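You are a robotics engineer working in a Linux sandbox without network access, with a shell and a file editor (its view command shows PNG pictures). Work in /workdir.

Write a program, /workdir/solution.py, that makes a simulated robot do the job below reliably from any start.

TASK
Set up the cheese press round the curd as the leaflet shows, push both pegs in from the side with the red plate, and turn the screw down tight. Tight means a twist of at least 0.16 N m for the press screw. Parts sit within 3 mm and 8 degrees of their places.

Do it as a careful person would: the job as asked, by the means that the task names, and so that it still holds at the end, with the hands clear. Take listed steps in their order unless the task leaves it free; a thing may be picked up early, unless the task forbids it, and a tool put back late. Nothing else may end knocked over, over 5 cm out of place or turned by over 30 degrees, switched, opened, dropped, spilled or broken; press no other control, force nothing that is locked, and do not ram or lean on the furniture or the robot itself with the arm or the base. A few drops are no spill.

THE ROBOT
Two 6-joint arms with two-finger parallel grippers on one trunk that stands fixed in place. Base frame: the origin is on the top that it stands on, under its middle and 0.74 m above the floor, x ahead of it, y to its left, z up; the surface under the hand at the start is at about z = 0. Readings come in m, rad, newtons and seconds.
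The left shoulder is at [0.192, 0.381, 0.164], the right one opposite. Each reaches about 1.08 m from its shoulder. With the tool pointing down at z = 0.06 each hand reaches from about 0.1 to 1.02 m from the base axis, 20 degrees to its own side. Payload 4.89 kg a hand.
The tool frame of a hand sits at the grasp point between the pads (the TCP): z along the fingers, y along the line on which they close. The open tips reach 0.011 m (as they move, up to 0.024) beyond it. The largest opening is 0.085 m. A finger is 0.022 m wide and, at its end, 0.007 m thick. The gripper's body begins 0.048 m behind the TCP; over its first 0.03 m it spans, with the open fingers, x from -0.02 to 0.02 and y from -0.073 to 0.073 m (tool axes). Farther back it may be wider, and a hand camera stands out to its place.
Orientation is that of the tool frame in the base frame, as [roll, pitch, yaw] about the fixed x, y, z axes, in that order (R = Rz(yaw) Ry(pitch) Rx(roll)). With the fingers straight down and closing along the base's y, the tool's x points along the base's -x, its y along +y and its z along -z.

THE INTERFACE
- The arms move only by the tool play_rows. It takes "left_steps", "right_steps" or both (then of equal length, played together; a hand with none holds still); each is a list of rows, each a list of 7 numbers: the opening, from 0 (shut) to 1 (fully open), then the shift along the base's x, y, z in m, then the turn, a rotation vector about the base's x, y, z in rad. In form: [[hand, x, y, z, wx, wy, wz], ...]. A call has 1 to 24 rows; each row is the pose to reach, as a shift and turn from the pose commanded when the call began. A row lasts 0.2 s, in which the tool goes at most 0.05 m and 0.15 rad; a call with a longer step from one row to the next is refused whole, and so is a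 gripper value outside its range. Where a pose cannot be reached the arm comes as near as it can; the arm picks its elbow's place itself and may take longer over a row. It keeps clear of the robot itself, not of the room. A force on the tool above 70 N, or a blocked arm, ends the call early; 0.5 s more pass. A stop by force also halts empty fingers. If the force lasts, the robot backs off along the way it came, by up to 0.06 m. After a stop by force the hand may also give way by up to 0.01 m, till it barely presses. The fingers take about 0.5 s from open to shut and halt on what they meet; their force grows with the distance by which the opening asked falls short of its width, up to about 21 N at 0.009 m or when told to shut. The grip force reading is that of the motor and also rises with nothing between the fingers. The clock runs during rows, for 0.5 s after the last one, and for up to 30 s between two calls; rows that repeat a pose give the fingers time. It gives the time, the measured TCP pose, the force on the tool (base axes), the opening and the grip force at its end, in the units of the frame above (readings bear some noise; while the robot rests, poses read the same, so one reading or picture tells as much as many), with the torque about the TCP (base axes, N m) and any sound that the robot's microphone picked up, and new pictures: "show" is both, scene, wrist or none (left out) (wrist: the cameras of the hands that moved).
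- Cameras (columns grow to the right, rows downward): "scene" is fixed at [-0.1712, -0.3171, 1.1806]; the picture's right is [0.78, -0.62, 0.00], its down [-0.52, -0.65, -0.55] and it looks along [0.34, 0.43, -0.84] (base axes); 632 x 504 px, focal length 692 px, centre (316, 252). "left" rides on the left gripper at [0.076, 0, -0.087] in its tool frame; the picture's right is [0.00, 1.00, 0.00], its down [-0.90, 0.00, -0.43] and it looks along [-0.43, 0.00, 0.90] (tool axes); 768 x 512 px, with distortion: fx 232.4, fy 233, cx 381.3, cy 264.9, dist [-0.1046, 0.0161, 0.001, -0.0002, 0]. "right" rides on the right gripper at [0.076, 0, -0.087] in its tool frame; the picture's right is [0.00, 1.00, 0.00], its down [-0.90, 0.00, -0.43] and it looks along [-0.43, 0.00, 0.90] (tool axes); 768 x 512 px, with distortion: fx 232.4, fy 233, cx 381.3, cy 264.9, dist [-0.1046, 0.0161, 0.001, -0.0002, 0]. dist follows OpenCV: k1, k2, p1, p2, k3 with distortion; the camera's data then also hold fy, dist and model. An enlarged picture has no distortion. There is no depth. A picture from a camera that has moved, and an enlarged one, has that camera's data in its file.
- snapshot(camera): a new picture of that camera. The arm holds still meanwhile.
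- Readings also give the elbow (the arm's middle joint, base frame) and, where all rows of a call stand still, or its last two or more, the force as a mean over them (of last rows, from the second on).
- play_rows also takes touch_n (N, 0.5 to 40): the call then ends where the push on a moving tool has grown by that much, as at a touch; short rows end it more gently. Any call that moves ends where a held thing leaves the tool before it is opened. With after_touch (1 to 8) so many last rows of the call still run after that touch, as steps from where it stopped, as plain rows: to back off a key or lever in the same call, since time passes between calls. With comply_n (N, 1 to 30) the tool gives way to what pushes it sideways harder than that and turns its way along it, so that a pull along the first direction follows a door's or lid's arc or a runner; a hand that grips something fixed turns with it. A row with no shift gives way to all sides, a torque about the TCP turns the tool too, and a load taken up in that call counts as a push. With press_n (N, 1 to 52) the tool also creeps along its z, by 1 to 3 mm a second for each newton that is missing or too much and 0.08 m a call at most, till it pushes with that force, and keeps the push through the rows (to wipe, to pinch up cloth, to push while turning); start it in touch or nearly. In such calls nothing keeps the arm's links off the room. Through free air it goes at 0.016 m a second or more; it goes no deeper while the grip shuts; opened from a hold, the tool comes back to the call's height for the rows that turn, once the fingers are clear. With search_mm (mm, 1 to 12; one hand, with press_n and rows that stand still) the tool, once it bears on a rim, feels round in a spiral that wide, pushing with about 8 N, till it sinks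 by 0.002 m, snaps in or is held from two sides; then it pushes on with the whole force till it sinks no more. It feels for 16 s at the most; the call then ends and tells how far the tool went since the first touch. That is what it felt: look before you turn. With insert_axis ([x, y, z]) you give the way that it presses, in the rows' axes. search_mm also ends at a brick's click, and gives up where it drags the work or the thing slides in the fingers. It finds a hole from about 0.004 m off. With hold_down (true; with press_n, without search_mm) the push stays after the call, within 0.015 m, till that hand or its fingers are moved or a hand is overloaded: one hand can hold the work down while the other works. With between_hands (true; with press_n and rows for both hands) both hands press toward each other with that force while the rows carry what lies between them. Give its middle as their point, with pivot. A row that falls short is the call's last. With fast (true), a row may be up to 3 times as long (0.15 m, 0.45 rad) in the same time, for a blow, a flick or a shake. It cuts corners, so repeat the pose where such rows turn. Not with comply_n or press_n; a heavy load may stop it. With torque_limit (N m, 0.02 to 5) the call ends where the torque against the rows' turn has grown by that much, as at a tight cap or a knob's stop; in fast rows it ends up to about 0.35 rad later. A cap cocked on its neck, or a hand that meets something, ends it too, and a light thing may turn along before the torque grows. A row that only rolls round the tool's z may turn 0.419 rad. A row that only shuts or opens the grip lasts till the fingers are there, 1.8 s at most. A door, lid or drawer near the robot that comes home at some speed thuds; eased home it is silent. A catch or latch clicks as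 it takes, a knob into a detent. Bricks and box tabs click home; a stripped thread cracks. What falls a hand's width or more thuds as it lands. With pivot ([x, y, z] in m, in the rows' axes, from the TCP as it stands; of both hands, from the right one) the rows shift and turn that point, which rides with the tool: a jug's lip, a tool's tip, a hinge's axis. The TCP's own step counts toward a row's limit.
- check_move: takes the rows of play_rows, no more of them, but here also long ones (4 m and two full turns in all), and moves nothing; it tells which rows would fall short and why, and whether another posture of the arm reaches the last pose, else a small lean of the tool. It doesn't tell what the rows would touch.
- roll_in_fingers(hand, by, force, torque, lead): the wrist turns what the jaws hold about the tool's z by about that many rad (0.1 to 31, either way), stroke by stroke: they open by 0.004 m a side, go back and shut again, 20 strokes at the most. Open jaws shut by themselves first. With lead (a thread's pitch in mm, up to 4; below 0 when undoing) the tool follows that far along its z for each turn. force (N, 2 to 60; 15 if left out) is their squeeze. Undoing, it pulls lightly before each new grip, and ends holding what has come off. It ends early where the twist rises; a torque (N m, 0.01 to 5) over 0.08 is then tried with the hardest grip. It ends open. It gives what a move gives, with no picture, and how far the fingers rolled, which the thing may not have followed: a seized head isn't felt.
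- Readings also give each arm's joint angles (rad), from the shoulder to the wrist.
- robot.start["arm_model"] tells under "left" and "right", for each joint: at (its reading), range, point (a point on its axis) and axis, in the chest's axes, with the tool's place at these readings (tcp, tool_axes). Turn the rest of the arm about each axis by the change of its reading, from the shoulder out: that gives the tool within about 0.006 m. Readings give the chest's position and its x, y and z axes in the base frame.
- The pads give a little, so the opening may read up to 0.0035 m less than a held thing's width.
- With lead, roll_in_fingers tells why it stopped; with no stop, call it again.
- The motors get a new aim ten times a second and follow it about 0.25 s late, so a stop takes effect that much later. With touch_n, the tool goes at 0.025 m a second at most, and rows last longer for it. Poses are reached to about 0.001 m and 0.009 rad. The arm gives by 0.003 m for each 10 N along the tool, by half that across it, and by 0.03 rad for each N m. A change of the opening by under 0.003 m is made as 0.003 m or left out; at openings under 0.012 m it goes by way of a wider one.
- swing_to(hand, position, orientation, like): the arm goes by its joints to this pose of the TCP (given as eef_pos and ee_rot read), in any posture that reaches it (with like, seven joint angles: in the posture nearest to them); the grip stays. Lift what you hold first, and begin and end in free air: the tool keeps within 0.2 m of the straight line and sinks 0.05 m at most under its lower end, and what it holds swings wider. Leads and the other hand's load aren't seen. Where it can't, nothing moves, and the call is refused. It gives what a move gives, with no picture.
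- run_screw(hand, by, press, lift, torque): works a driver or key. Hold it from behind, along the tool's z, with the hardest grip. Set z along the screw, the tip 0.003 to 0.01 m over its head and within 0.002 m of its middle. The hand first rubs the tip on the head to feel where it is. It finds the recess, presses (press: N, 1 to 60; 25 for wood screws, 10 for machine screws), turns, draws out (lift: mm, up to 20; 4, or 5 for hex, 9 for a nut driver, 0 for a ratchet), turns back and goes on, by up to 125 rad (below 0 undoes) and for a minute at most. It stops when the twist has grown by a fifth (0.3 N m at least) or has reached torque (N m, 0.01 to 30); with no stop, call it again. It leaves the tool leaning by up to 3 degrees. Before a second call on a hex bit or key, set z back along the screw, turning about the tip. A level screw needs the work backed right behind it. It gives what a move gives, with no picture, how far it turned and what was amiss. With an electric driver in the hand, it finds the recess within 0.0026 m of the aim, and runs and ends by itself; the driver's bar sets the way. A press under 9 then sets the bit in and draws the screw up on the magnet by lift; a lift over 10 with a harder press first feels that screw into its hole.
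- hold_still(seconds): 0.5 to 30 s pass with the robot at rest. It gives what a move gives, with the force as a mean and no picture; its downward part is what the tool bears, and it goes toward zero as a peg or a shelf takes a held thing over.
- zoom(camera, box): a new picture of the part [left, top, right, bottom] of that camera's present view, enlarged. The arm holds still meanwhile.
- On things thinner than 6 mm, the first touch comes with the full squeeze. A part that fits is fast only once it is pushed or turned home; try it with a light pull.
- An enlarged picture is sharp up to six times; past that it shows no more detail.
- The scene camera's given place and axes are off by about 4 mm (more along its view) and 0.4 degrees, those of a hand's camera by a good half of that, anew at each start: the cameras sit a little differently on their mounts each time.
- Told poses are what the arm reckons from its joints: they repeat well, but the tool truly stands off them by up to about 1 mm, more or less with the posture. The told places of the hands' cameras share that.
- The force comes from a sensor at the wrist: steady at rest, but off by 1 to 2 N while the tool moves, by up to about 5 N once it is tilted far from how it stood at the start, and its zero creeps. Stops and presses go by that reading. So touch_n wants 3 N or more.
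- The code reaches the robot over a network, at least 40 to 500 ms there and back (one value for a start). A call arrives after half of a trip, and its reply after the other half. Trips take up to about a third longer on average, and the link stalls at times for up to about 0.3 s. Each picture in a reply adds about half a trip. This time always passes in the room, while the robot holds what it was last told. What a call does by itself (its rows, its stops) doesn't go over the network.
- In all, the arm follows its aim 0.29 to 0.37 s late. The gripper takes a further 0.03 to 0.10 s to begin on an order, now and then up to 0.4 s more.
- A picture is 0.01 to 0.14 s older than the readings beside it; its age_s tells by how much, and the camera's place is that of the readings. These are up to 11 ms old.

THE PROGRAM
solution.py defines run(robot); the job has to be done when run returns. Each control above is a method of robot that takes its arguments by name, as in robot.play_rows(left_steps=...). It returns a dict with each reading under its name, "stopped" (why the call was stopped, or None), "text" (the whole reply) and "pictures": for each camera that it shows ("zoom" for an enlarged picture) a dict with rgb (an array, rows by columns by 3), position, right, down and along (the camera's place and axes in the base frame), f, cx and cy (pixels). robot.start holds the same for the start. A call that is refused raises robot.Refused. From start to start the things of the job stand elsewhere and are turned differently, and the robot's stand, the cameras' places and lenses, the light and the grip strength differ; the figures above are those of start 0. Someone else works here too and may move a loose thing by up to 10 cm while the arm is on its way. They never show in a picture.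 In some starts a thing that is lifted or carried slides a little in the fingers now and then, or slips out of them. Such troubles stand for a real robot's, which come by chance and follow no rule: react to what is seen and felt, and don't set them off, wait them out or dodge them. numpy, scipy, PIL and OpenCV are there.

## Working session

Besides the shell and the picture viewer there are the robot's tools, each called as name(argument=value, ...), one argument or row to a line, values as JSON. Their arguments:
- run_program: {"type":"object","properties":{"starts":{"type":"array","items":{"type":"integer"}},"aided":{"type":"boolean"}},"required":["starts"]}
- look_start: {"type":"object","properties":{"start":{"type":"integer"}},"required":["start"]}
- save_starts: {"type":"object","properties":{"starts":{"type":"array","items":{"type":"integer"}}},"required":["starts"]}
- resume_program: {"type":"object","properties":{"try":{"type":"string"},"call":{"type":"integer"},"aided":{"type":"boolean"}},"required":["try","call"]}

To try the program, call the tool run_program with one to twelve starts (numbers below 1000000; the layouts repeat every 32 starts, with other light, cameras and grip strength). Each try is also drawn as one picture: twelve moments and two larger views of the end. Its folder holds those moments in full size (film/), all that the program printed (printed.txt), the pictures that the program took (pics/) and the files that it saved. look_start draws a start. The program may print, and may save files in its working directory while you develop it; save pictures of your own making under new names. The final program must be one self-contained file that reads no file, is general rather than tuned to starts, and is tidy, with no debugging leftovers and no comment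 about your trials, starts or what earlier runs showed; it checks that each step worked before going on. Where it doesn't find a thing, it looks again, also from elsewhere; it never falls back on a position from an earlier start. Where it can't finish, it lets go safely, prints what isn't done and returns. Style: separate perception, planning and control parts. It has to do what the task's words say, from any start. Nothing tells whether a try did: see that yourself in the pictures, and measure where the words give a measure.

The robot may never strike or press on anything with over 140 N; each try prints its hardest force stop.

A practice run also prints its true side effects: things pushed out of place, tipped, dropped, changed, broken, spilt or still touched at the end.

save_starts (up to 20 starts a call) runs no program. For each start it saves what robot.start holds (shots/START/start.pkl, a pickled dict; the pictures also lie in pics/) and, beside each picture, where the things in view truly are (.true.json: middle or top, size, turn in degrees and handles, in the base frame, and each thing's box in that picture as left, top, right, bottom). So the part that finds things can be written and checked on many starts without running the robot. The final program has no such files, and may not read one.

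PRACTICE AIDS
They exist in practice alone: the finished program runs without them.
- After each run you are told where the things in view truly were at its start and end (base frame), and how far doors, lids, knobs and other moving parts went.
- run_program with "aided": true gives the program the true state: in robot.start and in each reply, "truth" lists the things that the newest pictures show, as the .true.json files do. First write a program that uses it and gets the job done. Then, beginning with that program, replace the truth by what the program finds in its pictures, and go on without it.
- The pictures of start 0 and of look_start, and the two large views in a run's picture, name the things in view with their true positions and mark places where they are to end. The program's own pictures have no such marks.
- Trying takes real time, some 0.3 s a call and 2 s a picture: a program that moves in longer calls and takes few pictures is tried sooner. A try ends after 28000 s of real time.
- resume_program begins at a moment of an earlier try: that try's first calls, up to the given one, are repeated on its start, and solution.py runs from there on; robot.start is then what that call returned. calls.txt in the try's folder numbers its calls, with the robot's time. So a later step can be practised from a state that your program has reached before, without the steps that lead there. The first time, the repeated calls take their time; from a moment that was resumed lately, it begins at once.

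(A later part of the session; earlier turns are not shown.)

```bash
cd /workdir && cat src/30_camera.py src/40_scene.py src/50_kinematics.py src/52_routes.py
```

```text
# ======================================================================================
# Perception: pictures, and fitting the models' edges to them
# ======================================================================================


class Camera:
    """Holds how the camera truly sits on its mount, as a correction of its told pose."""

    def __init__(self, doubt):
        self.correction = np.eye(4)
        self.doubt = np.asarray(doubt, float)


class View:
    """One picture with its camera, the tools' poses and the robot's shapes at that moment."""

    def __init__(self, picture, camera, tools=None, screens=(), told=None):
        self.rgb = np.ascontiguousarray(picture["rgb"], np.uint8)
        self.camera, self.tools, self.screens = camera, tools or {}, list(screens)
        self.told = frame(picture["position"], picture["along"], picture["right"]) if told is None else told
        self.focal = np.array([picture["f"], picture.get("fy", picture["f"])])
        self.centre = np.array([picture["cx"], picture["cy"]]) - 0.5
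        self.dist = picture.get("dist")
        self.size = np.array(self.rgb.shape[1::-1])
        self.levels = {}

    @property
    def pose(self):
        return self.told @ self.camera.correction

    @property
    def eye(self):
        return self.pose[:3, 3]

    def project(self, points):
        """Pixel positions of points; far outside the picture for those behind the camera."""
        p = apply(inverse(self.pose), points)
        xy = np.clip(p[..., :2] / np.maximum(p[..., 2:], 1e-6), -9, 9)
        if self.dist is not None:
            k1, k2, p1, p2, k3 = self.dist
            x, y = xy[..., 0], xy[..., 1]
            r2 = x * x + y * y
            gain = 1 + r2 * (k1 + r2 * (k2 + r2 * k3))
            xy = np.stack([x * gain + 2 * p1 * x * y + p2 * (r2 + 2 * x * x),
                           y * gain + p1 * (r2 + 2 * y * y) + 2 * p2 * x * y], -1)
        return np.where(p[..., 2:] > 0.01, xy * self.focal + self.centre, -1e4)

    def shows(self, pixels, border=2):
        return np.all((pixels >= border) & (pixels <= self.size - 1 - border), -1)

    def colours_at(self, pixels, blur):
        """Colours at an array of pixel positions, in the picture smoothed by about `blur` pixels."""
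        level = max(0, int(round(2 * np.log2(max(blur, 0.7) / 0.7))))
        if level not in self.levels:
            self.levels[level] = cv2.GaussianBlur(self.rgb.astype(np.float32), (0, 0), 0.7 * 2 ** (level / 2))
        return cv2.remap(self.levels[level], pixels.astype(np.float32), None, cv2.INTER_LINEAR,
                         borderMode=cv2.BORDER_REPLICATE)


class Guess:
    """A body's pose, in the base frame or in the frame of the tool that carries it.

    `doubt` holds the spreads of its shift and turn along the axes of `pivot`."""

    def __init__(self, body, T, doubt, pivot=None, carrier=None):
        self.body, self.T, self.carrier = body, T, carrier
        self.doubt = np.asarray(doubt, float)
        self.pivot = shift(apply(T, body.middle)) if pivot is None else pivot
        self.moved = np.zeros(6)
        self.support, self.seen = 0.0, 0.0

    def carried(self, view, T):
        return view.tools[self.carrier] @ T if self.carrier else T

    def move(self, step):
        self.T = self.pivot @ shift(step[:3]) @ turn(step[3:]) @ inverse(self.pivot) @ self.T
        self.pivot = self.pivot @ shift(step[:3])
        self.moved += step


Probes = namedtuple("Probes", "point slope weight scale offsets strength")


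def probe_edges(view, body, T, screens, span):
    """Look for edges in the picture, up to `span` to each side of the body's visible outline."""
    outline = body.outline(apply(inverse(T), view.eye))
    point, tangent, normal = apply(T, outline.point), outline.tangent @ T[:3, :3].T, outline.normal @ T[:3, :3].T
    keep = view.shows(view.project(point), 4)
    keep[keep] = ~hidden(point[keep] + 0.3 * MM * normal[keep], view.eye, [(body, T)] + screens)
    if keep.sum() < 4:
        return None
    point, tangent, weight = point[keep], tangent[keep], outline.weight[keep]
    pixel = view.project(point)
    motion = np.stack([(view.project(point + 1e-5 * axis) - pixel) / 1e-5 for axis in np.eye(3)], -1)
    along = np.einsum("nij,nj->ni", motion, tangent)
    across = unit(along)[:, ::-1] * [1, -1]
    slope = np.einsum("ni,nij->nj", across, motion)
    scale = np.linalg.norm(slope, axis=1)
    weight = weight * np.clip(np.linalg.norm(along, axis=1) / scale, 0, 1)

    reach = max(span * np.median(scale), 4.0)
    stride = max(reach / 24, 0.5)
    ticks = np.arange(-int(reach / stride) - 2, int(reach / stride) + 3) * stride
    rung = unit(along) * max(stride, min(0.4 * MM * np.median(scale), 2.5))
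    profile = sum(view.colours_at((pixel + k * rung)[:, None] + ticks[:, None] * across[:, None], stride)
                  for k in (-1, 0, 1)) / 3
    profile = np.log(profile + 25)
    change = (profile[:, 2:] - profile[:, :-2]) / (2 * stride) * max(stride, 1.0)
    bright = change.mean(-1)
    contrast = np.sqrt(bright ** 2 + 3 * np.sum((change - bright[..., None]) ** 2, -1))
    before, here, after = contrast[:, :-2], contrast[:, 1:-1], contrast[:, 2:]
    peaks = np.where((here > before) & (here >= after), here, 0)
    best = np.argsort(-peaks, axis=1)[:, :6]
    before, here, after, peaks = (np.take_along_axis(a, best, 1) for a in (before, here, after, peaks))
    offsets = ticks[2:-2][best] + stride * np.clip(0.5 * (after - before) / (2 * here - before - after + 1e-9), -1, 1)
    strength = peaks ** 2 / (peaks ** 2 + 0.025 ** 2) * np.sqrt(peaks / (peaks.max(1, keepdims=True) + 1e-9))
    return Probes(point, slope, weight, scale, offsets, strength)


def twist_slopes(probes, pivot):
    """How each probe's edge moves in the picture with a shift and turn along the pivot's axes."""
    lever = np.cross(probes.point - pivot[:3, 3], probes.slope)
    return np.hstack([probes.slope @ pivot[:3, :3], lever @ pivot[:3, :3]])


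def fit_edges(guesses, views, scenery=(), spans=(6 * MM, 2.5 * MM, MM), cameras=()):
    """Move the guesses (and correct the given cameras) till their edges meet those in the views.

    Each guess is left with `support`, the share of its outline that was found."""
    doubt = np.concatenate([g.doubt for g in guesses] + [c.doubt for c in cameras])
    corrected = np.zeros(6 * len(cameras))
    for span in spans:
        found, rows, owner = [], [], []
        for view, (i, guess) in itertools.product(views, enumerate(guesses)):
            screens = [(g.body, g.carried(view, g.T)) for g in guesses if g is not guess] + list(scenery) + view.screens
            probes = probe_edges(view, guess.body, guess.carried(view, guess.T), screens, span)
            if probes is not None:
                row = np.zeros((len(probes.point), len(doubt)))
                row[:, 6 * i:6 * i + 6] = twist_slopes(probes, guess.carried(view, guess.pivot))
                if view.camera in cameras:
                    column = 6 * (len(guesses) + cameras.index(view.camera))
                    row[:, column:column + 6] = -twist_slopes(probes, view.pose)
                found.append(probes)
                rows.append(row)
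                owner += [i] * len(row)
        if not found:
            for guess in guesses:
                guess.support = guess.seen = 0.0
            return guesses
        probes, slopes, owner = join(found), np.vstack(rows), np.array(owner)
        moved = np.concatenate([g.moved for g in guesses] + [corrected])
        noise = np.hypot(0.4 * MM * probes.scale, 1.0)
        step = np.zeros(len(doubt))
        for width in np.geomspace(0.6 * span, 0.15 * span, 14):
            sigma = np.maximum(width * probes.scale, 0.9)
            share = probes.strength * np.exp(-0.5 * ((probes.offsets - (slopes @ step)[:, None]) / sigma[:, None]) ** 2)
            total = share.sum(1)
            target = np.sum(share * probes.offsets, 1) / (total + 1e-12)
            weight = probes.weight * total / (total + 0.15) / (noise ** 2 + sigma ** 2)
            step = np.linalg.solve((slopes.T * weight) @ slopes + np.diag(doubt ** -2),
                                   slopes.T @ (weight * target) - moved * doubt ** -2)
        miss = np.abs(probes.offsets - (slopes @ step)[:, None]) / np.maximum(0.5 * MM * probes.scale, 1.2)[:, None]
        met = np.max(np.minimum(1.5 * probes.strength, 1) * np.exp(-0.5 * miss ** 4), 1)
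        for i, guess in enumerate(guesses):
            guess.move(step[6 * i:6 * i + 6])
            weight = probes.weight[owner == i]
            guess.seen = weight.sum()
            guess.support = float(weight @ met[owner == i] / (guess.seen + 5))
        corrected += step[6 * len(guesses):]
        for camera, change in zip(cameras, step[6 * len(guesses):].reshape(-1, 6)):
            camera.correction = camera.correction @ shift(change[:3]) @ turn(change[3:])
    return guesses
# ======================================================================================
# Perception: what is known of the table
# ======================================================================================


class Thing:
    """One part of the kit; T is its pose, or None while it is not known where it is."""

    def __init__(self, name, kind):
        self.name, self.kind, self.body = name, kind, BODIES[kind]
        self.T = None
        self.fitted = False

    @property
    def middle(self):
        return apply(self.T, self.body.middle)


class Scene:
    """The kit's parts, and a map of everything else that stands on the table."""

    LOW, HIGH, CELL = np.array([-0.1, -0.95, 0.0]), np.array([0.85, 0.95, 0.4]), 0.005

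    def __init__(self, bases):
        self.things = {name: Thing(name, name.split()[0]) for name in (
            "base", "dish", "drainer", "curd", "hoop", "follower", "block",
            "post 1", "post 2", "beam", "peg 1", "peg 2", "screw")}
        self.stand = stand_capsules(bases)
        self.table = 0.0
        self.shape = np.round((self.HIGH - self.LOW) / self.CELL).astype(int)
        self.clutter = None

    def __getitem__(self, name):
        return self.things[name]

    def known(self, ignore=()):
        return [t for t in self.things.values() if t.T is not None and t not in ignore]

    def scenery(self, ignore=()):
        return [(t.body, t.T) for t in self.known(ignore)]

    def set_clutter(self, heights):
        """Takes the height of the other things over each cell of the table."""
        solid = (np.arange(self.shape[2]) + 0.25) * self.CELL < heights[..., None]
        self.heights = heights
        self.clutter = (ndimage.distance_transform_edt(~solid) * self.CELL - self.CELL / 2).astype(np.float32)

    def distance(self, points, within, ignore=()):
        """How far points are from the clutter and the parts; only a lower bound beyond `within`."""
        flat = points.reshape(-1, 3)
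        within = np.broadcast_to(within, points.shape[:-1]).ravel()
        free = np.ones(len(flat))
        if self.clutter is not None:
            cells = (flat - self.LOW) / self.CELL - 0.5
            free = ndimage.map_coordinates(self.clutter, cells.T, order=1, mode="nearest").astype(float)
            free = np.where(flat[:, 0] < self.HIGH[0] - 0.1, np.maximum(free, flat[:, 2] - self.HIGH[2]), free)
        for thing in self.known(ignore):
            offset = flat - thing.middle
            near = np.flatnonzero(np.einsum("ij,ij->i", offset, offset) < (thing.body.radius + within) ** 2)
            if len(near):
                free[near] = np.minimum(free[near], thing.body.depth(apply(inverse(thing.T), flat[near]), within[near]))
        return free.reshape(points.shape[:-1])
# ======================================================================================
# Planning: kinematics
# ======================================================================================


class Kinematics:
    """Closed-form kinematics of one arm; the left arm is the mirror image of the right."""

    JOINTS = [0, 1, 3, 4, 5, 6]

    def __init__(self, model, chest):
        point = np.array(model["point"])[self.JOINTS] + chest
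        axis = np.array(model["axis"])[self.JOINTS]
        self.mirror = np.array([1.0, np.sign(axis[0, 2]), 1.0])
        self.limits = np.array(model["range"])[self.JOINTS] + [0.04, -0.04]
        self.base = point[0]
        across = axis[1] * self.mirror[1]
        self.shoulder_offset, self.elbow_offset, _, self.wrist_offset = (point[1:5] - self.base) @ across
        self.upper_arm = np.linalg.norm(np.cross(point[2] - point[1], across))
        self.forearm = np.linalg.norm(np.cross(point[3] - point[2], across))
        self.wrist = abs((point[5] - point[4]) @ axis[4])
        self.hand = abs((np.array(model["tcp"]) + chest - point[4]) @ axis[5])

    def chain(self, q):
        """For rows of joint angles: named points and directions of the arm, and the tool's poses."""
        q = np.atleast_2d(q)
        cos, sin = (lambda a: np.cos(a)[:, None]), (lambda a: np.sin(a)[:, None])
        out, side = cos(q[:, 0]) * X + sin(q[:, 0]) * Y, cos(q[:, 0]) * Y - sin(q[:, 0]) * X
        pitch, lean = q[:, 1] + q[:, 2] - q[:, 3], q[:, 4] - np.pi / 2
        link = cos(pitch) * out - sin(pitch) * Z
        tool_z = -cos(lean) * (sin(pitch) * out + cos(pitch) * Z) - sin(lean) * side
        tool_x = -cos(q[:, 5]) * link - sin(q[:, 5]) * np.cross(tool_z, link)
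        elbow = self.upper_arm * (sin(q[:, 1]) * out + cos(q[:, 1]) * Z)
        wrist = elbow + self.forearm * (sin(q[:, 1] + q[:, 2]) * out + cos(q[:, 1] + q[:, 2]) * Z)
        knuckle = wrist + self.wrist_offset * side + self.wrist * link
        side, link, tool_z, tool_x, elbow, wrist, knuckle = (
            v * self.mirror for v in (side, link, tool_z, tool_x, elbow, wrist, knuckle))
        T = np.tile(np.eye(4), (len(q), 1, 1))
        T[:, :3] = np.stack([tool_x, np.cross(tool_z, tool_x), tool_z, self.base + knuckle + self.hand * tool_z], -1)
        return dict(side=side, link=link, elbow=self.base + elbow, wrist=self.base + wrist,
                    knuckle=self.base + knuckle, tool=T)

    def forward(self, q):
        return self.chain(q)["tool"][0]

    def solve(self, poses):
        """Joint angles, elbow up, for one or more tool poses; NaN where there are none."""
        T = np.reshape(poses, (-1, 4, 4))
        tool_x, tool_z = T[:, :3, 0] * self.mirror, T[:, :3, 2] * self.mirror
        knuckle = (T[:, :3, 3] - self.base) * self.mirror - self.hand * tool_z
        dot = lambda a, b: np.sum(a * b, -1)
        with np.errstate(invalid="ignore", divide="ignore"):
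            pan = wrap(np.arctan2(knuckle[:, 1], knuckle[:, 0])
                       - np.arcsin(self.wrist_offset / np.hypot(knuckle[:, 0], knuckle[:, 1])))
            out = np.outer(np.cos(pan), X) + np.outer(np.sin(pan), Y)
            lean = np.arcsin(np.clip(-dot(tool_z, np.cross(Z, out)), -1, 1))
            pitch = np.arctan2(-dot(tool_z, out), -tool_z[:, 2])
            link = np.cos(pitch)[:, None] * out - np.outer(np.sin(pitch), Z)
            wrist = knuckle - self.wrist * link
            roll = np.arctan2(-dot(tool_x, np.cross(tool_z, link)), -dot(tool_x, link))
        q = self.from_polar(np.column_stack([pan, dot(wrist, out), wrist[:, 2], pitch, lean, roll]))
        return q if np.ndim(poses) == 3 else q[0]

    def to_polar(self, q):
        """A posture as pan, the wrist's reach and height, and the hand's pitch, lean and roll."""
        lengths, angles = np.array([self.upper_arm, self.forearm]), np.array([q[1], q[1] + q[2]])
        return np.array([q[0], lengths @ np.sin(angles), lengths @ np.cos(angles), q[1] + q[2] - q[3],
                         q[4] - np.pi / 2, q[5]])

    def from_polar(self, rows):
        pan, far, high, pitch, lean, roll = rows.T
        with np.errstate(invalid="ignore"):
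            elbow = np.arccos((far ** 2 + high ** 2 - self.upper_arm ** 2 - self.forearm ** 2)
                              / (2 * self.upper_arm * self.forearm))
            shoulder = np.arctan2(far, high) - np.arctan2(self.forearm * np.sin(elbow),
                                                          self.upper_arm + self.forearm * np.cos(elbow))
            q = np.column_stack([pan, shoulder, elbow, shoulder + elbow - pitch, lean + np.pi / 2, roll])
            usable = np.all((q > self.limits[:, 0]) & (q < self.limits[:, 1]), 1) & (elbow > 0.3) & (np.abs(lean) < 1.25)
        q[~usable] = np.nan
        return q

    def sweep(self, a, b):
        """Closely spaced joint angles from one polar posture to another."""
        travel = np.abs(b - a) @ [max(a[1], b[1]) + 0.2, 1, 1, 0.35, 0.35, 0.12]
        return self.from_polar(a + np.linspace(0, 1, int(travel / 0.012) + 2)[:, None] * (b - a))
# ======================================================================================
# Planning: clearance and routes
# ======================================================================================

Load = namedtuple("Load", "thing T")


@lru_cache(None)
def load_spheres(kind):
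    points = BODIES[kind].skin(7 * MM)[0]
    points = points[np.linspace(0, len(points) - 1, min(len(points), 140)).astype(int)]
    return np.column_stack([points, np.zeros(len(points)), np.full(len(points), 0.5 * MM)])


class Mover:
    """One arm with a given opening and load, checked against the scene."""

    LINK_MARGIN = 0.012
    LINK_SPHERES = (4, 12, 4, 12, 5, 4, 4)

    def __init__(self, scene, kinematics, gap, load=None, ignore=(), others=()):
        self.scene, self.kinematics, self.others = scene, kinematics, list(others)
        self.ignore = set(ignore) | ({load.thing} if load else set())
        self.hand = hand_spheres(round(gap / MM))
        if load:
            carried = load_spheres(load.thing.kind)
            self.hand = np.vstack([self.hand, np.column_stack([apply(load.T, carried[:, :3]), carried[:, 3:]])])

    def spheres(self, q):
        """Centres (pose, sphere, 3), radii and margins of the spheres that stand for arm, hand and load."""
        centres, radii = [], []
        for (start, end, radius), n in zip(arm_capsules(self.kinematics, q), self.LINK_SPHERES):
            centres.append(start[:, None] + np.linspace(0, 1, n)[:, None] * (end - start)[:, None])
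            radii += [radius] * n
        tool = self.kinematics.chain(q)["tool"]
        centres.append(np.einsum("nij,sj->nsi", tool[:, :3, :3], self.hand[:, :3]) + tool[:, None, :3, 3])
        return (np.concatenate(centres, 1), np.append(radii, self.hand[:, 3]),
                np.append([self.LINK_MARGIN] * len(radii), self.hand[:, 4]))

    def room(self, q, floor=True):
        """For rows of joint angles: how much room is left beyond the margins (negative: too close)."""
        q = np.atleast_2d(q)
        room = np.full(len(q), -1.0)
        usable = ~np.isnan(q).any(1)
        if not usable.any():
            return room
        centres, radii, margins = self.spheres(q[usable])
        needed = radii + margins
        free = self.scene.distance(centres, needed + 0.04, self.ignore)
        if floor:
            free = np.minimum(free, centres[..., 2] - self.scene.table)
        free -= needed
        links = np.cumsum(self.LINK_SPHERES)
        for capsule in self.scene.stand:
            free[:, links[2]:] = np.minimum(free, capsule.depth(centres) - needed - 0.004)[:, links[2]:]
        for capsule in self.others:
            free = np.minimum(free, capsule.depth(centres) - needed - 0.015)
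        inner, outer = slice(0, links[1]), slice(links[4], None)
        between = np.linalg.norm(centres[:, outer, None] - centres[:, None, inner][:, :, ::2], axis=-1)
        free[:, outer] = np.minimum(free[:, outer], (between - radii[inner][::2]).min(2) - needed[outer] - 0.004)
        forearm, hand = slice(links[2], links[3]), slice(links[6], None)
        between = np.linalg.norm(centres[:, hand, None] - centres[:, None, forearm][:, :, 3::2], axis=-1)
        free[:, hand] = np.minimum(free[:, hand], between.min(2) - radii[links[2]] - needed[hand])
        room[usable] = free.min(1)
        return room

    def room_along(self, poses, floor=True):
        """The least room on a run of tool poses; negative also where a joint would have to jump."""
        q = self.kinematics.solve(np.array(poses))
        if np.isnan(q).any() or (len(q) > 1 and np.abs(np.diff(q, axis=0)).max() > 0.6):
            return -1.0
        return self.room(q, floor).min()

    def route(self, start, goal, spare=(0.02, 0.008, 0.0)):
        """Legs (arrays of joint angles) that lead from one posture to another, low and with room to spare."""
        k = self.kinematics
        a, b = k.to_polar(start), k.to_polar(goal)
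        end_room = self.room([start, goal])

        def clear(legs, wanted):
            q = np.vstack(legs)
            if np.isnan(q).any():
                return False
            tool = k.chain(q)["tool"][:, :3, 3]
            limit = np.full(len(q), wanted)
            for end, room in zip((0, -1), end_room):
                away = np.linalg.norm(tool - tool[end], axis=1) + 0.1 * np.abs(q - q[end]).max(1)
                limit = np.minimum(limit, min(room, 0.004) - MM + 0.2 * np.maximum(away - 0.03, 0))
            return all((self.room(q[s]) >= limit[s]).all() for s in (slice(3, None, 6), slice(None)))

        def raised(c, high, far=None):
            c = c.copy()
            c[2] = max(c[2], high)
            c[1] = min(c[1] if far is None else far, np.sqrt(max(0.79 ** 2 - c[2] ** 2, 0)))
            return c

        def candidates():
            yield [a, b]
            heights = min(a[2], b[2]) + np.array([0.04, 0.08, 0.12, 0.16, 0.2, 0.25, 0.3, 0.36])
            for high in heights:
                yield [a, raised(a, high), raised(b, high), b]
            for high, far in itertools.product(heights[1::2], (0.35, 0.5, 0.22)):
                yield [a, raised(a, high), raised(a, high, far), raised(b, high, far), raised(b, high), b]
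            rng = np.random.default_rng(0)
            for _ in range(40):
                via = raised(a + rng.uniform(-0.2, 1.2, 6) * (b - a), rng.uniform(0.25, 0.5), rng.uniform(0.2, 0.6))
                yield [a, raised(a, a[2] + rng.uniform(0, 0.25)), via, raised(b, b[2] + rng.uniform(0, 0.25)), b]

        for wanted in spare:
            for corners in candidates():
                legs = [k.sweep(c, d) for c, d in zip(corners, corners[1:]) if np.abs(c - d).max() > 1e-4]
                if not legs or clear(legs, wanted):
                    return legs
        return None
```

```bash
cd /workdir && cat src/54_grasps.py src/60_arm.py
```

```text
# ======================================================================================
# Planning: grasps
# ======================================================================================

Grasp = namedtuple("Grasp", "T width gap opening cost")
Grasp.__doc__ = "The tool's pose in the part's frame, the width held, the open gap, the gap asked for, and a penalty."


def pinch(point, approach, closing, depth, width, play, opening=0.0, cost=0.0):
    """A grasp whose finger tips reach `depth` past `point`; lengths in millimetres."""
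    origin = MM * np.asarray(point, float) + (depth * MM - finger_reach(width * MM)) * approach
    return Grasp(frame(origin, approach, np.cross(closing, approach)), width * MM,
                 min((width + 2 * play) * MM, FULL_GAP), opening * MM, cost)


def from_above(lowest, depth, width, play, tilts, closing=Y, offset=0.0, opening=0.0, cost=0.0):
    """Grasps across an upright part, leaning by the given degrees; the pads stay above `lowest`."""
    across = np.cross(closing, Z)
    return [pinch(offset * across + (lowest + depth * np.cos(t) + 11 * abs(np.sin(t))) * Z,
                  np.sin(t) * across - np.cos(t) * Z, closing, depth, width, play, opening, cost + abs(t))
            for t in np.radians(tilts)]


def grasps_for(kind):
    if kind == "dish":
        wall = unit([0, 7.6, 22])
        return [pinch(np.array([0, 52.4, 11.5]) + 11 * abs(np.sin(t)) * wall, np.sin(t) * X - np.cos(t) * wall,
                      np.cross(wall, X), 0, 3, 7, cost=abs(t)) for t in np.radians([0, -15, 15])] + \
               [g._replace(T=g.T @ turn(Z, np.pi)) for g in [pinch([0, 52.4, 11.5], -wall, np.cross(wall, X), 0, 3, 7)]]
    if kind == "drainer":
        return from_above(8, 4, 76, 5, [0])
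    if kind == "curd":
        return from_above(15.5, 8, 56, 12, [0, -20, 20], opening=51.5)
    if kind == "hoop":
        return from_above(24, 12, 66.8, 9, [0, -20, 20])
    if kind == "follower":
        return from_above(13, 8, 22, 10, [0, -20, 20])
    if kind == "block":
        return from_above(5, 8, 39.6, 10, [0, -20, 20])
    if kind == "post":
        return (from_above(153, 18, 20, 14, [0, -20, 20], closing=Y)
                + from_above(153, 18, 18, 14, [0, -20, 20], closing=X))
    if kind == "beam":
        return from_above(4, 8, 36, 10, [0, -20, 20])
    if kind == "peg":
        return [pinch([0, 0, 57], Y, s * X, 5, 15.6, 8) for s in (-1, 1)]
    if kind == "screw":
        return [pinch([0, 0, 80], np.sin(t) * s * Y - np.cos(t) * Z, X * r, 8, 51, 10) for t in np.radians([45])
                for s in (1,) for r in (-1, 1)]


def symmetries(kind):
    """The turns about its own axis that leave a part the same."""
    count = {"base": 1, "post": 2, "beam": 2, "screw": 6}.get(kind, 24)
    return np.array([turn(Z, 2 * np.pi * k / count) for k in range(count)])


def slide(poses, directions, distances):
    """For each pose, the poses shifted along its direction by the distances."""
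    moved = np.repeat(poses[:, None], len(distances), 1)
    moved[..., :3, 3] += np.asarray(distances)[:, None] * np.reshape(directions, (-1, 1, 3))
    return moved


def room_on(mover, lines):
    """The least room on each line of tool poses; negative also where a joint would have to jump."""
    q = mover.kinematics.solve(lines.reshape(-1, 4, 4)).reshape(*lines.shape[:2], 6)
    usable = np.abs(np.diff(q, axis=1, prepend=q[:, :1])).max((1, 2)) < 0.5
    room = np.full(len(lines), -1.0)
    if usable.any():
        room[usable] = mover.room(q[usable].reshape(-1, 6)).reshape(-1, lines.shape[1]).min(1)
    return room


def strain(kinematics, tools):
    """A penalty for postures near the limits of the wrist's roll and the elbow's stretch."""
    q = kinematics.solve(tools)
    return np.nan_to_num(0.03 * np.abs(q[:, 5]) + 2 * np.maximum(np.abs(q[:, 5]) - 2.6, 0)
                         + np.maximum(0.7 - q[:, 2], 0), nan=9)


def crowding(room):
    return np.where(room < 0, np.inf, 1.5 * (1 - np.clip(room / 0.012, 0, 1)) ** 2)


STANDOFF = 0.075


def best_pick(arm, thing, grasp):
    """The cost of the best way for an arm to take a thing with a grasp, and the tool's pose for it."""
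    tools = thing.T @ symmetries(thing.kind) @ grasp.T
    tools = tools[tools[:, 2, 2] < -0.35]
    if not len(tools):
        return np.inf, None
    room = room_on(arm.mover(grasp.gap, None, [thing]), slide(tools, -tools[:, :3, 2], np.linspace(0, STANDOFF, 7)))
    tools, room = tools[room >= 0], room[room >= 0]
    if not len(tools):
        return np.inf, None
    room = np.minimum(room, room_on(arm.mover(grasp.width, None, [thing]), tools[:, None]))
    loaded = arm.mover(grasp.width, Load(thing, inverse(grasp.T)))
    room = np.minimum(room, room_on(loaded, slide(tools, Z, [0.03, 0.045, 0.06])) + 0.004)
    cost = crowding(room) + strain(arm.kinematics, tools) + 0.8 * (1 + tools[:, 2, 2])
    return cost.min(), tools[np.argmin(cost)]


Place = namedtuple("Place", "T way entry play")
Place.__doc__ = "A part's goal pose, the way it moves into it, from how far, and the room for opening the fingers."


def best_place(arm, load, width, place):
    """The cost of the best way to bring a load to its place, and its pose there."""
    goals = place.T @ symmetries(load.thing.kind)
    tools = goals @ inverse(load.T)
    goals, tools = goals[tools[:, 2, 2] < -0.3], tools[tools[:, 2, 2] < -0.3]
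    if not len(tools):
        return np.inf, None
    room = room_on(arm.mover(width, None, [load.thing]), slide(tools, -place.way, np.linspace(0, place.entry, 6)))
    room = np.minimum(room, room_on(arm.mover(width, load), slide(tools, -place.way, [place.entry + 0.015])))
    opened = arm.mover(min(width + 2 * place.play, FULL_GAP), None, [load.thing])
    room = np.minimum(room, room_on(opened, slide(tools, -tools[:, :3, 2], np.linspace(0, STANDOFF, 6))))
    cost = crowding(room) + strain(arm.kinematics, tools) + 0.8 * (1 + tools[:, 2, 2])
    return cost.min(), goals[np.argmin(cost)]


Transfer = namedtuple("Transfer", "cost arm grasp tool goal")


def plan_transfer(arms, thing, place):
    """The ways of taking a thing to its place, the best first."""
    found = []
    for arm, grasp in itertools.product(arms, grasps_for(thing.kind)):
        cost, tool = best_pick(arm, thing, grasp)
        if np.isfinite(cost):
            more, goal = best_place(arm, Load(thing, inverse(grasp.T)), grasp.width, place)
            if np.isfinite(more):
                far = np.linalg.norm((tool - goal)[:3, 3]) + np.linalg.norm(goal[:2, 3] - arm.kinematics.base[:2])
                found.append(Transfer(cost + more + grasp.cost + 0.3 * far, arm, grasp, tool, goal))
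    return sorted(found, key=lambda transfer: transfer.cost)


def place_of(scene, thing):
    """Where a part belongs, going by the parts that it rests on."""
    base = scene["base"].T

    def on(name, height, entry, play=4 * MM):
        return Place(pose(base[:3, :3], apply(scene[name].T, height * MM * Z)), -Z, entry * MM, play)

    side = -1 if thing.name.endswith("1") else 1
    if thing.kind == "post":
        return Place(base @ shift(side * POST_SPAN, 0, BASE_TOP - POST_FOOT), -Z, 0.03, 8 * MM)
    if thing.kind == "peg":
        hole = base @ shift(side * POST_SPAN, -BEAM_SIDE, BASE_TOP - POST_FOOT + POST_HOLE)
        return Place(hole @ turn(X, np.pi / 2) @ shift(-PEG_SHAFT * Z), base[:3, 1], 0.045, 4 * MM)
    return {"dish": lambda: on("base", 36, 12, 3 * MM), "drainer": lambda: on("dish", 3.8, 26, 1.6 * MM),
            "curd": lambda: on("drainer", 5, 22), "hoop": lambda: on("drainer", 5, 42),
            "follower": lambda: on("curd", 36, 22), "block": lambda: on("follower", 21.3, 18),
            "beam": lambda: on("base", 155, 54, 6 * MM), "screw": lambda: on("beam", 24, 12)}[thing.kind]()
# ======================================================================================
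# Control: the arms
# ======================================================================================


class Trouble(Exception):
    """A step did not go as planned."""


class Slipped(Trouble):
    """The load has left the hand."""


class Arm:
    """One arm with its gripper and camera. `aim` is the pose last commanded."""

    def __init__(self, rig, name):
        self.rig, self.name = rig, name
        self.kinematics = Kinematics(rig.state["arm_model"][name], rig.state["chest position"])
        self.camera = Camera([2.5 * MM] * 3 + [0.004] * 3)
        self.aim = self.tool
        self.opening = FULL_GAP
        self.load = None

    def reading(self, what):
        return np.array(self.rig.state[f"{self.name}_{what}"], float)

    @property
    def tool(self):
        return pose(Rotation.from_euler("xyz", self.reading("ee_rot")).as_matrix(), self.reading("eef_pos"))

    @property
    def joints(self):
        limits = self.kinematics.limits
        return np.clip(self.reading("joint angles")[Kinematics.JOINTS], limits[:, 0] + 1e-3, limits[:, 1] - 1e-3)

    @property
    def gap(self):
        return float(self.reading("finger_gap"))

    @property
    def other(self):
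        return next(arm for arm in self.rig.arms if arm is not self)

    def capsules(self, q=None):
        """The links and the hand's bulk as capsules."""
        q = self.joints if q is None else q
        T = self.kinematics.forward(q)
        hand = [((0, 0, -0.15), (0, 0, -0.1), 0.043), ((0, -0.045, -0.07), (0, 0.045, -0.07), 0.03),
                ((0, -0.04, -0.01), (0, 0.04, -0.01), 0.03), ((-0.04, 0, -0.1), (0.085, 0, -0.1), 0.028)]
        return ([Capsule(*c) for c in arm_capsules(self.kinematics, q)]
                + [Capsule(apply(T, a), apply(T, b), r) for a, b, r in hand])

    def mover(self, gap=None, load="own", ignore=(), others=()):
        return Mover(self.rig.scene, self.kinematics, self.gap if gap is None else gap,
                     self.load if load == "own" else load, ignore, others)

    def play(self, poses, **options):
        """One call through these poses; gives why it stopped, or None."""
        rows = [[min(max(self.opening / FULL_GAP, 0.0), 1.0), *(T[:3, 3] - self.aim[:3, 3]), *rotvec_between(self.aim, T)]
                for T in poses]
        stopped = self.rig.call("play_rows", **{f"{self.name}_steps": np.array(rows).tolist()}, **options)["stopped"]
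        self.aim = self.tool if stopped or options.keys() & {"press_n", "comply_n"} else poses[-1]
        return stopped

    def follow(self, legs, speed=1.0, **options):
        """Goes along legs of closely spaced poses, pausing at their ends; gives why it stopped, or None."""
        rows, last = [], self.aim
        for leg in legs:
            poses = [T for A, B in zip([last] + list(leg), leg) for T in line(A, B, 0.005 * speed, 0.02 * speed)]
            for T, after in zip(poses, poses[1:]):
                if (distance(last, after) > 0.046 * speed
                        or np.linalg.norm(rotvec_between(last, after)) > 0.14 * min(2 * speed, 1)):
                    rows.append(T)
                    last = T
            last = poses[-1]
            rows += [last, last]
        while rows:
            count = next(n for n in range(min(len(rows), 24), 0, -1)
                         if all(np.linalg.norm(rotvec_between(self.aim, T)) < 2.8 for T in rows[:n]))
            stopped = self.play(rows[:count], **options)
            if stopped:
                return stopped
            rows = rows[count:]
        return None

    def go(self, T, speed=1.0, **options):
        return self.follow([[T]], speed, **options)

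    def grip(self, opening):
        self.opening = opening
        self.play([self.aim] * 3)

    def look(self, points=None, margin=0.012):
        """A picture from the hand's camera, enlarged round the given points if there are any."""
        told = self.tool @ CAMERA_MOUNT
        if points is None:
            picture = self.rig.robot.snapshot(camera=self.name)["pictures"][self.name]
        else:
            whole = View(self.rig.lenses[self.name], self.camera, told=told)
            picture = self.rig.zoom(self.name, whole, points, margin)
        return self.rig.view(picture, self.camera, told, self)


class Rig:
    """The robot: its latest readings, both arms and the scene before it."""

    def __init__(self, robot):
        self.robot, self.state = robot, dict(robot.start)
        self.lenses = {name: (robot.start["pictures"].get(name) or robot.snapshot(camera=name)["pictures"][name])
                       for name in ("left", "right")}
        self.arms = [Arm(self, name) for name in ("left", "right")]
        self.scene = Scene([arm.kinematics.base for arm in self.arms])

    def call(self, control, **arguments):
        reply = getattr(self.robot, control)(**arguments)
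        self.state.update(reply)
        return reply

    def zoom(self, camera, whole, points, margin):
        points = np.atleast_2d(points)
        pixels = whole.project(np.vstack([points + s * margin * axis for axis in np.eye(3) for s in (-1, 1)]))
        pixels = np.clip(pixels, 0, whole.size)
        half = whole.size * np.clip((np.ptp(pixels, axis=0) / whole.size).max(), 1 / 6, 1) / 2
        middle = np.clip((pixels.min(0) + pixels.max(0)) / 2, half, whole.size - half)
        box = [int(round(v)) for v in (*(middle - half), *(middle + half))]
        return self.robot.zoom(camera=camera, box=box)["pictures"]["zoom"]

    def view(self, picture, camera, told=None, owner=None):
        screens = [(capsule, np.eye(4)) for capsule in self.scene.stand]
        for arm in self.arms:
            capsules = arm.capsules()
            screens += [(capsule, np.eye(4)) for capsule in (capsules[:4] if arm is owner else capsules[:8] + capsules[10:])]
            screens.append((gripper_body(round(arm.gap / MM)), arm.tool))
        return View(picture, camera, {arm.name: arm.tool for arm in self.arms}, screens, told)
```

```bash
cd /workdir && cat dev/devkit.py dev/expkit.py dev/exp4.py dev/truth.py dev/offline.py dev/build.py dev/load.py; tail -30 runs/015_start14/calls.txt
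```

```text
# ---- development helpers (not part of the final program)
import pickle, sys, time
sys.path.insert(0,'/workdir/dev')
exec(open('/workdir/dev/draw.py').read())
NAMES={'cheese press base':'base','whey dish':'dish','drainer':'drainer','round curd':'curd','mould hoop':'hoop','follower':'follower','pressure block':'block','press post':'post','cross beam':'beam','locking peg':'peg','press screw':'screw'}
def truth_pose(t):
    kind=NAMES[t['name']]; b=BODIES[kind]; yaw=np.radians(t['yaw']); tilt=np.radians(t['tilt'])
    if kind=='peg': R=turn(Z,yaw)@turn(X,np.radians(84.6))
    elif kind=='screw' and tilt>1: R=turn(Z,yaw)@turn(X,tilt)
    else: R=turn(Z,yaw)
    T=shift(t['centre'])@R@shift(-b.middle)
    if kind not in('peg','screw') and abs(T[2,3])<0.002 and tilt==0: T[2,3]=0
    return T
def fill_from_truth(scene,truth):
    seen={}; H=np.zeros(scene.shape[:2]); gx,gy=np.meshgrid(*[scene.LOW[i]+(np.arange(scene.shape[i])+.5)*scene.CELL for i in (0,1)],indexing='ij')
    for t in truth:
        if t['name'] in NAMES:
            k=NAMES[t['name']]; seen[k]=seen.get(k,0)+1
            scene[k+(' %d'%seen[k] if k in('post','peg') else '')].T=truth_pose(t)
        else:
            p=apply(inverse(shift(t['centre'])@turn(Z,np.radians(t['yaw']))),np.stack([gx,gy,0*gx],-1)); s=t['size']
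            m=(np.abs(p[...,0])<s[0]/2)&(np.abs(p[...,1])<s[1]/2)
            h=s[2]*np.clip((p[...,1]+s[1]/2)/0.15+0.03,0,1) if t['name']=='leaflet' else t['foot_top_z'][1]+0*gx
            H=np.where(m,np.maximum(H,h),H)
    H[gx>0.76]=1
    scene.set_clutter(H)
def travel(arm,T,speed=1.0):
    q=arm.kinematics.solve(T)
    if np.isnan(q).any(): return False
    m=arm.mover(others=arm.other.capsules())
    if m.room(q)[0]<0: return False
    legs=m.route(arm.joints,q)
    if legs is None: return False
    if distance(arm.aim,arm.tool)>1.2*MM: arm.aim=arm.tool
    st=arm.follow([list(arm.kinematics.chain(l)['tool'][1:]) for l in legs]+[[T]],speed)
    if st: print('travel stopped',st)
    return True
def pack(v,**kw): return dict(rgb=v.rgb,told=v.told,focal=v.focal,centre=v.centre,dist=v.dist,tools=v.tools,**kw)
def fmt(T): return f"{np.round(T[:3,3]*1000,1)} z{np.round(T[:3,2],3)} yaw {np.degrees(np.arctan2(T[1,0],T[0,0])):.1f}"
class Counted:
    """robot proxy that numbers calls and writes a checkpoint before each"""
    def __init__(self,robot,n=0): self.__dict__.update(robot=robot,n=n,rig=None,truth=[],Refused=robot.Refused,start=robot.start)
    def __getattr__(self,name):
        f=getattr(self.robot,name)
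        def g(**kw):
            if self.rig is not None: pickle.dump(snapshot_state(self.rig),open(f'ck{self.n:03d}.pkl','wb'))
            self.n+=1
            r=f(**kw)
            if r.get('truth'): self.truth=r['truth']
            return r
        return g
def snapshot_state(rig):
    return dict(things={n:dict((k,v) for k,v in t.__dict__.items() if k!='body') for n,t in rig.scene.things.items()},
        arms=[dict(corr=a.camera.correction,aim=a.aim,opening=a.opening,load=a.load and (a.load.thing.name,*a.load[1:])) for a in rig.arms],
        state={k:v for k,v in rig.state.items() if k not in('pictures','truth')})
def begin(robot,resume=None):
    if resume is None:
        r=Counted(robot); rig=Rig(r); fill_from_truth(rig.scene,robot.start['truth']); start=dict(robot.start)
    else:
        d=f'/workdir/runs/{resume[0]}/'; start,heights=pickle.load(open(d+'first.pkl','rb')); ck=pickle.load(open(d+f'ck{resume[1]:03d}.pkl','rb'))
        r=Counted(robot,resume[1]); r.start={**ck['state'],**robot.start,'pictures':start['pictures']}; rig=Rig(r); rig.scene.set_clutter(heights)
        for n,t in ck['things'].items(): rig.scene[n].__dict__.update(t)
        for a,c in zip(rig.arms,ck['arms']):
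            a.camera.correction=c['corr']; a.aim=c['aim']; a.opening=c['opening']; a.load=c['load'] and Load(rig.scene[c['load'][0]],*c['load'][1:])
    pickle.dump((start,rig.scene.heights),open('first.pkl','wb')); r.rig=rig
    return rig
SAVED=[]
def keep(v,name,things=()):
    n=len(SAVED); SAVED.append(pack(v,name=name,corr=v.camera.correction.copy(),things=[(k,T) for k,T in things]))
    pickle.dump(SAVED[-1],open(f'view{n:03d}.pkl','wb'))
    try: cv2.imwrite(f'ov{n:03d}_{name}.png',overlay(v,[(BODIES[k],T) for k,T in things],crop=False) if things else v.rgb[...,::-1])
    except Exception as e: print('ov',e)
def corners(body,T): return apply(T,np.array(list(itertools.product(*zip(body.low,body.high)))))
def park(arm):
    k=arm.kinematics
    p=k.to_polar(arm.joints)
    if p[0]<-0.6 and p[2]>0.3: return
    for pan in (-1.0,-1.4,-0.7):
        q=k.from_polar(np.array([[pan,0.33,0.42,0,0,0]]))[0]
        if travel(arm,k.forward(q)): return
    print('cannot park',arm.name)
def viewpoint(target,dist,tilt,az,yaw,pitch=0.33):
    d=np.array([np.cos(az)*np.sin(tilt),np.sin(az)*np.sin(tilt),np.cos(tilt)])
    return frame(target+dist*d,-d,[np.cos(yaw),np.sin(yaw),0])@turn(X,-pitch)@inverse(CAMERA_MOUNT)
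def resting(thing,xy=0.01):
    spin=0.2 if thing.kind in('base','post','beam','peg','screw') else 1e-4
    return Guess(thing.body,thing.T,[xy,xy,0.7*MM,0.004,0.004,spin],pivot=shift(*thing.middle[:2],thing.T[2,3]))
PADS=Body([Block((-0.011,0.04255,-0.027),(0.011,0.04915,0.0104),place=turn(Z,a)) for a in (0,np.pi)],spacing=1.5*MM)
def calibrate(rig,arm):
    S=rig.scene; base=S['base']; park(arm.other); vs=[]
    head=np.arctan2(*(base.middle-arm.kinematics.base)[1::-1])
    for dist,tilt,az,yaw in ((0.27,0.05,0,-1.57+1.5),(0.3,0.55,-1.6,-1.57),(0.27,0.05,0,-1.57-1.5),(0.3,0.55,1.6,-1.57)):
        if travel(arm,viewpoint(base.middle,dist,tilt,az+head,yaw+head)):
            vs.append(arm.look(corners(base.body,base.T),0.005))
            if len(vs) in (1,2): vs.append(arm.look(corners(PADS,arm.tool),0.003)); vs[-1].screens=[]
            if len(vs)==2: pass
    pads=Guess(PADS,np.eye(4),[0.4*MM,0.1*MM,0.5*MM,0.002,0.002,0.002],pivot=np.eye(4),carrier=arm.name)
    g=resting(base); fit_edges([g,pads],vs,S.scenery([base]),spans=(6*MM,3*MM,1.5*MM,MM,0.6*MM),cameras=[arm.camera]); base.T=g.T
    print('cal',arm.name,len(vs),'sup %.2f %.2f'%(g.support,pads.support),fmt(g.T),np.round(arm.camera.correction[:3,3]*1000,2),np.round(rotvec_between(np.eye(4),arm.camera.correction)*1000,2),np.round(pads.moved*1000,2))
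def st(arm,tag):
    s=arm.rig.state
    print(f"[{arm.rig.robot.n} {s['clock']:.1f}] {tag}: stop={s['stopped'] and s['stopped'][:90]} gap={arm.gap*1000:.1f} gf={s[arm.name+'_grasp_force']} F={s[arm.name+'_force']} M={s[arm.name+'_moment']} pos={np.round(arm.tool[:3,3]*1000,1)}",*[l for l in s['text'].split('\n') if not l.startswith(('left','right','chest','clock','truth','stopped'))][:3])
def tr(rig,name):
    r=rig.robot.snapshot(camera=rig.active.name); return [(t['centre'],t['yaw'],t['tilt']) for t in r.get('truth',[]) if NAMES.get(t['name'])==name.split()[0]]
def reseed(rig,things):
    for th in things:
        c=[t for t in rig.robot.truth if NAMES.get(t['name'])==th.kind]
        if not c or th.T is None: continue
        t=min(c,key=lambda t:np.linalg.norm(t['centre']-th.middle)); d=t['centre']-th.middle
        if 0.005<np.linalg.norm(d[:2])<0.12 and abs(d[2])<0.01:
            print('  RESEED',th.name,np.round(d,3)); th.T=truth_pose(t)
def observe(arm,thing,tag):
    S=arm.rig.scene; v=arm.look(corners(thing.body,thing.T),0.008); reseed(arm.rig,[thing]); g=resting(thing)
    fit_edges([g],[v],S.scenery([thing])); print('  see',thing.name,'sup %.2f'%g.support,'moved',np.round(g.moved*1000,1)); thing.T=g.T
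    keep(v,tag,[(thing.kind,g.T)]); return v
def held_guess(arm,k=1.0):
    return Guess(arm.load.thing.body,arm.load.T,np.array([2*MM,0.5*MM,1*MM,0.008,0.04,0.02])*k,pivot=shift(0,0,0.01),carrier=arm.name)
def inhand(arm,tag,targets=(),k=1.0,extra=None):
    S=arm.rig.scene; t=arm.load.thing; pts=[corners(t.body,arm.tool@arm.load.T)]+[corners(x.body,x.T) for x in targets]
    v=arm.look(np.vstack(pts) if extra is None else extra,0.004); reseed(arm.rig,targets); g=held_guess(arm,k); gs=[resting(x,0.003) for x in targets]
    fit_edges([g]+gs,[v],S.scenery([t]+list(targets)),spans=(4*MM,2*MM,MM))
    print('  held',t.name,'sup %.2f'%g.support,'moved',np.round(g.moved*1000,1),*[f"| {x.name} {h.support:.2f} {np.round(h.moved*1000,1)}" for x,h in zip(targets,gs)])
    arm.load=Load(t,g.T)
    for x,h in zip(targets,gs): x.T=h.T
    keep(v,tag,[(t.kind,arm.tool@g.T)]+[(x.kind,x.T) for x in targets])
def pick(rig,thing,P):
    arm=P.arm; rig.active=arm; park(arm.other); G=P.grasp
    rel=inverse(thing.T)@P.tool
    arm.opening=G.gap; arm.grip(G.gap)
    assert travel(arm,P.tool@shift(0,0,-STANDOFF)),'no route'
    observe(arm,thing,thing.kind+'_pre')
    if distance(thing.T@rel,P.tool)>0.005:
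        P=P._replace(tool=best_pick(arm,thing,G)[1]); rel=inverse(thing.T)@P.tool; travel(arm,P.tool@shift(0,0,-STANDOFF)); observe(arm,thing,thing.kind+'_pre')
    arm.go(thing.T@rel@shift(0,0,-0.03),0.4); observe(arm,thing,thing.kind+'_near')
    arm.go(thing.T@rel,0.3,touch_n=6); st(arm,'at grasp')
    T=inverse(arm.tool)@thing.T
    arm.grip(G.opening); st(arm,'shut')
    if thing.kind=='curd': arm.grip(G.opening); arm.grip(G.opening); st(arm,'shut')
    arm.load=Load(thing,T); thing.T=None
    arm.go(shift(0,0,0.06)@arm.aim,0.4); st(arm,'lifted')
    inhand(arm,thing.kind+'_held')
def aim_for(arm,place,sym,back):
    return shift(-back*place.way)@place.T@sym@inverse(arm.load.T)
def release(arm,play,back=STANDOFF):
    t=arm.load.thing; t.T=arm.tool@arm.load.T; arm.load=None
    arm.grip(min(arm.gap+2*play,FULL_GAP)); st(arm,'opened'); arm.go(arm.aim@shift(0,0,-back),0.3)
def carry(rig,arm,targets,width):
    S=rig.scene; thing=arm.load.thing; place=place_of(S,thing)
    c,goal=best_place(arm,arm.load,width,place)
    if goal is None: print('NO PLACE'); goal=place.T
    sym=inverse(place.T)@goal
    assert travel(arm,aim_for(arm,place,sym,place.entry+0.02),0.7),'no route'
    inhand(arm,thing.kind+'_over',targets); place=place_of(S,thing)
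    arm.go(aim_for(arm,place,sym,place.entry),0.3)
    inhand(arm,thing.kind+'_low',targets,0.5); place=place_of(S,thing)
    return place,sym
def off(arm,place,sym): 
    E=inverse(place.T@sym)@arm.tool@arm.load.T
    return f"off {np.round(E[:3,3]*1000,2)} rot {np.round(rotvec_between(np.eye(4),E)*1000,1)}"
def stack(rig,name,targets):
    S=rig.scene; thing=S[name]; P=plan_transfer(rig.arms if not hasattr(rig,'only') else [rig.only],thing,place_of(S,thing))[0]; arm=P.arm
    print('==',name,arm.name,'%.2f'%P.cost); pick(rig,thing,P)
    place,sym=carry(rig,arm,[S[t] for t in targets],P.grasp.width)
    arm.go(aim_for(arm,place,sym,place.entry-0.003),0.3); print('  ',off(arm,place,sym))
    arm.go(aim_for(arm,place,sym,-0.012),0.1,touch_n=4); st(arm,'down'); print('  ',off(arm,place,sym))
    release(arm,place.play); observe(arm,thing,thing.kind+'_set'); print('   truth',tr(rig,name),'goal',np.round(apply(place.T,thing.body.middle),4))
def peg(rig,name):
    S=rig.scene; thing=S[name]; P=plan_transfer([rig.only],thing,place_of(S,thing))[0]; arm=P.arm
    print('==',name,arm.name,'%.2f'%P.cost); pick(rig,thing,P)
    post=S['post '+name[-1]]
    place,sym=carry(rig,arm,[S['beam'],post],P.grasp.width)
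    arm.go(aim_for(arm,place,sym,0.041),0.3); print('  ',off(arm,place,sym)); inhand(arm,'peg_at',[S['beam'],post],0.5)
    for d in (0.03,0.02,0.01,0.003,-0.004):
        arm.go(aim_for(arm,place,sym,d),0.1,touch_n=5); st(arm,'in'); print('  ',off(arm,place,sym))
        if rig.state['stopped']: break
    inhand(arm,'peg_in',[S['beam'],post],0.5)
    release(arm,place.play); observe(arm,thing,thing.kind+'_set'); print('   truth',tr(rig,name),'goal',np.round(apply(place.T,thing.body.middle),4))
def run(robot):
    rig=begin(robot,('014_start14',229)); S=rig.scene; L,R=rig.arms; rig.only=L
    peg(rig,'peg 2')
    thing=S['screw']; P=plan_transfer([L],thing,place_of(S,thing))[0]; arm=L
    pick(rig,thing,P)
    place,sym=carry(rig,arm,[S['beam']],P.grasp.width)
    arm.go(aim_for(arm,place,sym,0.007),0.3); print('  ',off(arm,place,sym)); inhand(arm,'screw_at',[S['beam']],0.5)
    arm.go(aim_for(arm,place,sym,-0.02),0.1,touch_n=4); st(arm,'down'); print('  ',off(arm,place,sym)); inhand(arm,'screw_in',[S['beam']],0.5)
    rig.call('hold_still',seconds=.5)
import json,pickle
def truth(s):
    T={}
    for c in ('scene','left','right'):
        for t in json.load(open(f'/workdir/shots/{s}/pics/000_{c}.true.json'))['things']:
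            T[(t['name'],tuple(t['centre']))]=t
    return list(T.values())
if __name__=='__main__':
  import collections
  D=collections.defaultdict(list)
  for s in range(20):
    for t in truth(s): D[t['name']].append((s,t))
  for n,l in D.items():
    print(n, set(tuple(t['size']) for s,t in l))
    print('   '+' | '.join(f"{s}: {t['centre'][0]:.2f},{t['centre'][1]:.2f} {t['yaw']:.0f}"+(f" T{t['tilt']}" if t['tilt'] not in (0,13,77,78) or (t['tilt']==0 and n in('press screw','locking peg')) else '') for s,t in l))
import sys,pickle,collections,time,types; sys.path.insert(0,'/workdir/dev')
from load import load; load(globals())
exec(open('/workdir/dev/devkit.py').read())
from mont import mont
from truth import truth as truth_of
class FakeRobot:
    def __init__(self,s): self.start=pickle.load(open(f'/workdir/shots/{s}/start.pkl','rb'))
def rig_of(s):
    rig=Rig(FakeRobot(s)); fill_from_truth(rig.scene,truth_of(s)); return rig
ORDER=['dish','drainer','curd','hoop','follower','block','post 1','post 2','beam','peg 1','peg 2','screw']
import glob,sys
parts=[open(f).read().strip('\n') for f in sorted(glob.glob('/workdir/src/*.py'))]
src='\n\n\n'.join(parts)+'\n'
for extra in sys.argv[1:]:
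    src+='\n\n'+open(extra).read()
open('/workdir/solution.py','w').write(src)
print(src.count('\n'),'lines')
import glob,sys,os
def load(ns, upto=99, root='/workdir/src'):
    for f in sorted(glob.glob(root+'/*.py')):
        if int(os.path.basename(f)[:2])<=upto:
            exec(compile(open(f).read(),f,'exec'),ns)
247 379.2 s play_rows
248 380.7 s play_rows
249 382.1 s play_rows
250 383.5 s play_rows
251 383.6 s zoom
252 385.4 s play_rows
253 387.6 s play_rows
254 387.7 s zoom
255 387.9 s snapshot
256 389.9 s play_rows
257 393.5 s play_rows
258 393.6 s zoom
259 395.4 s play_rows
260 395.5 s zoom
261 397.2 s play_rows
262 397.3 s zoom
263 399.8 s play_rows
264 401.4 s play_rows
265 403.2 s play_rows
266 403.3 s zoom
267 409.4 s play_rows
268 411.4 s play_rows
269 411.5 s zoom
270 413.1 s play_rows
271 413.2 s zoom
272 414.6 s play_rows
273 414.7 s zoom
274 416.1 s play_rows
275 416.1 s zoom
276 417.5 s hold_still
```

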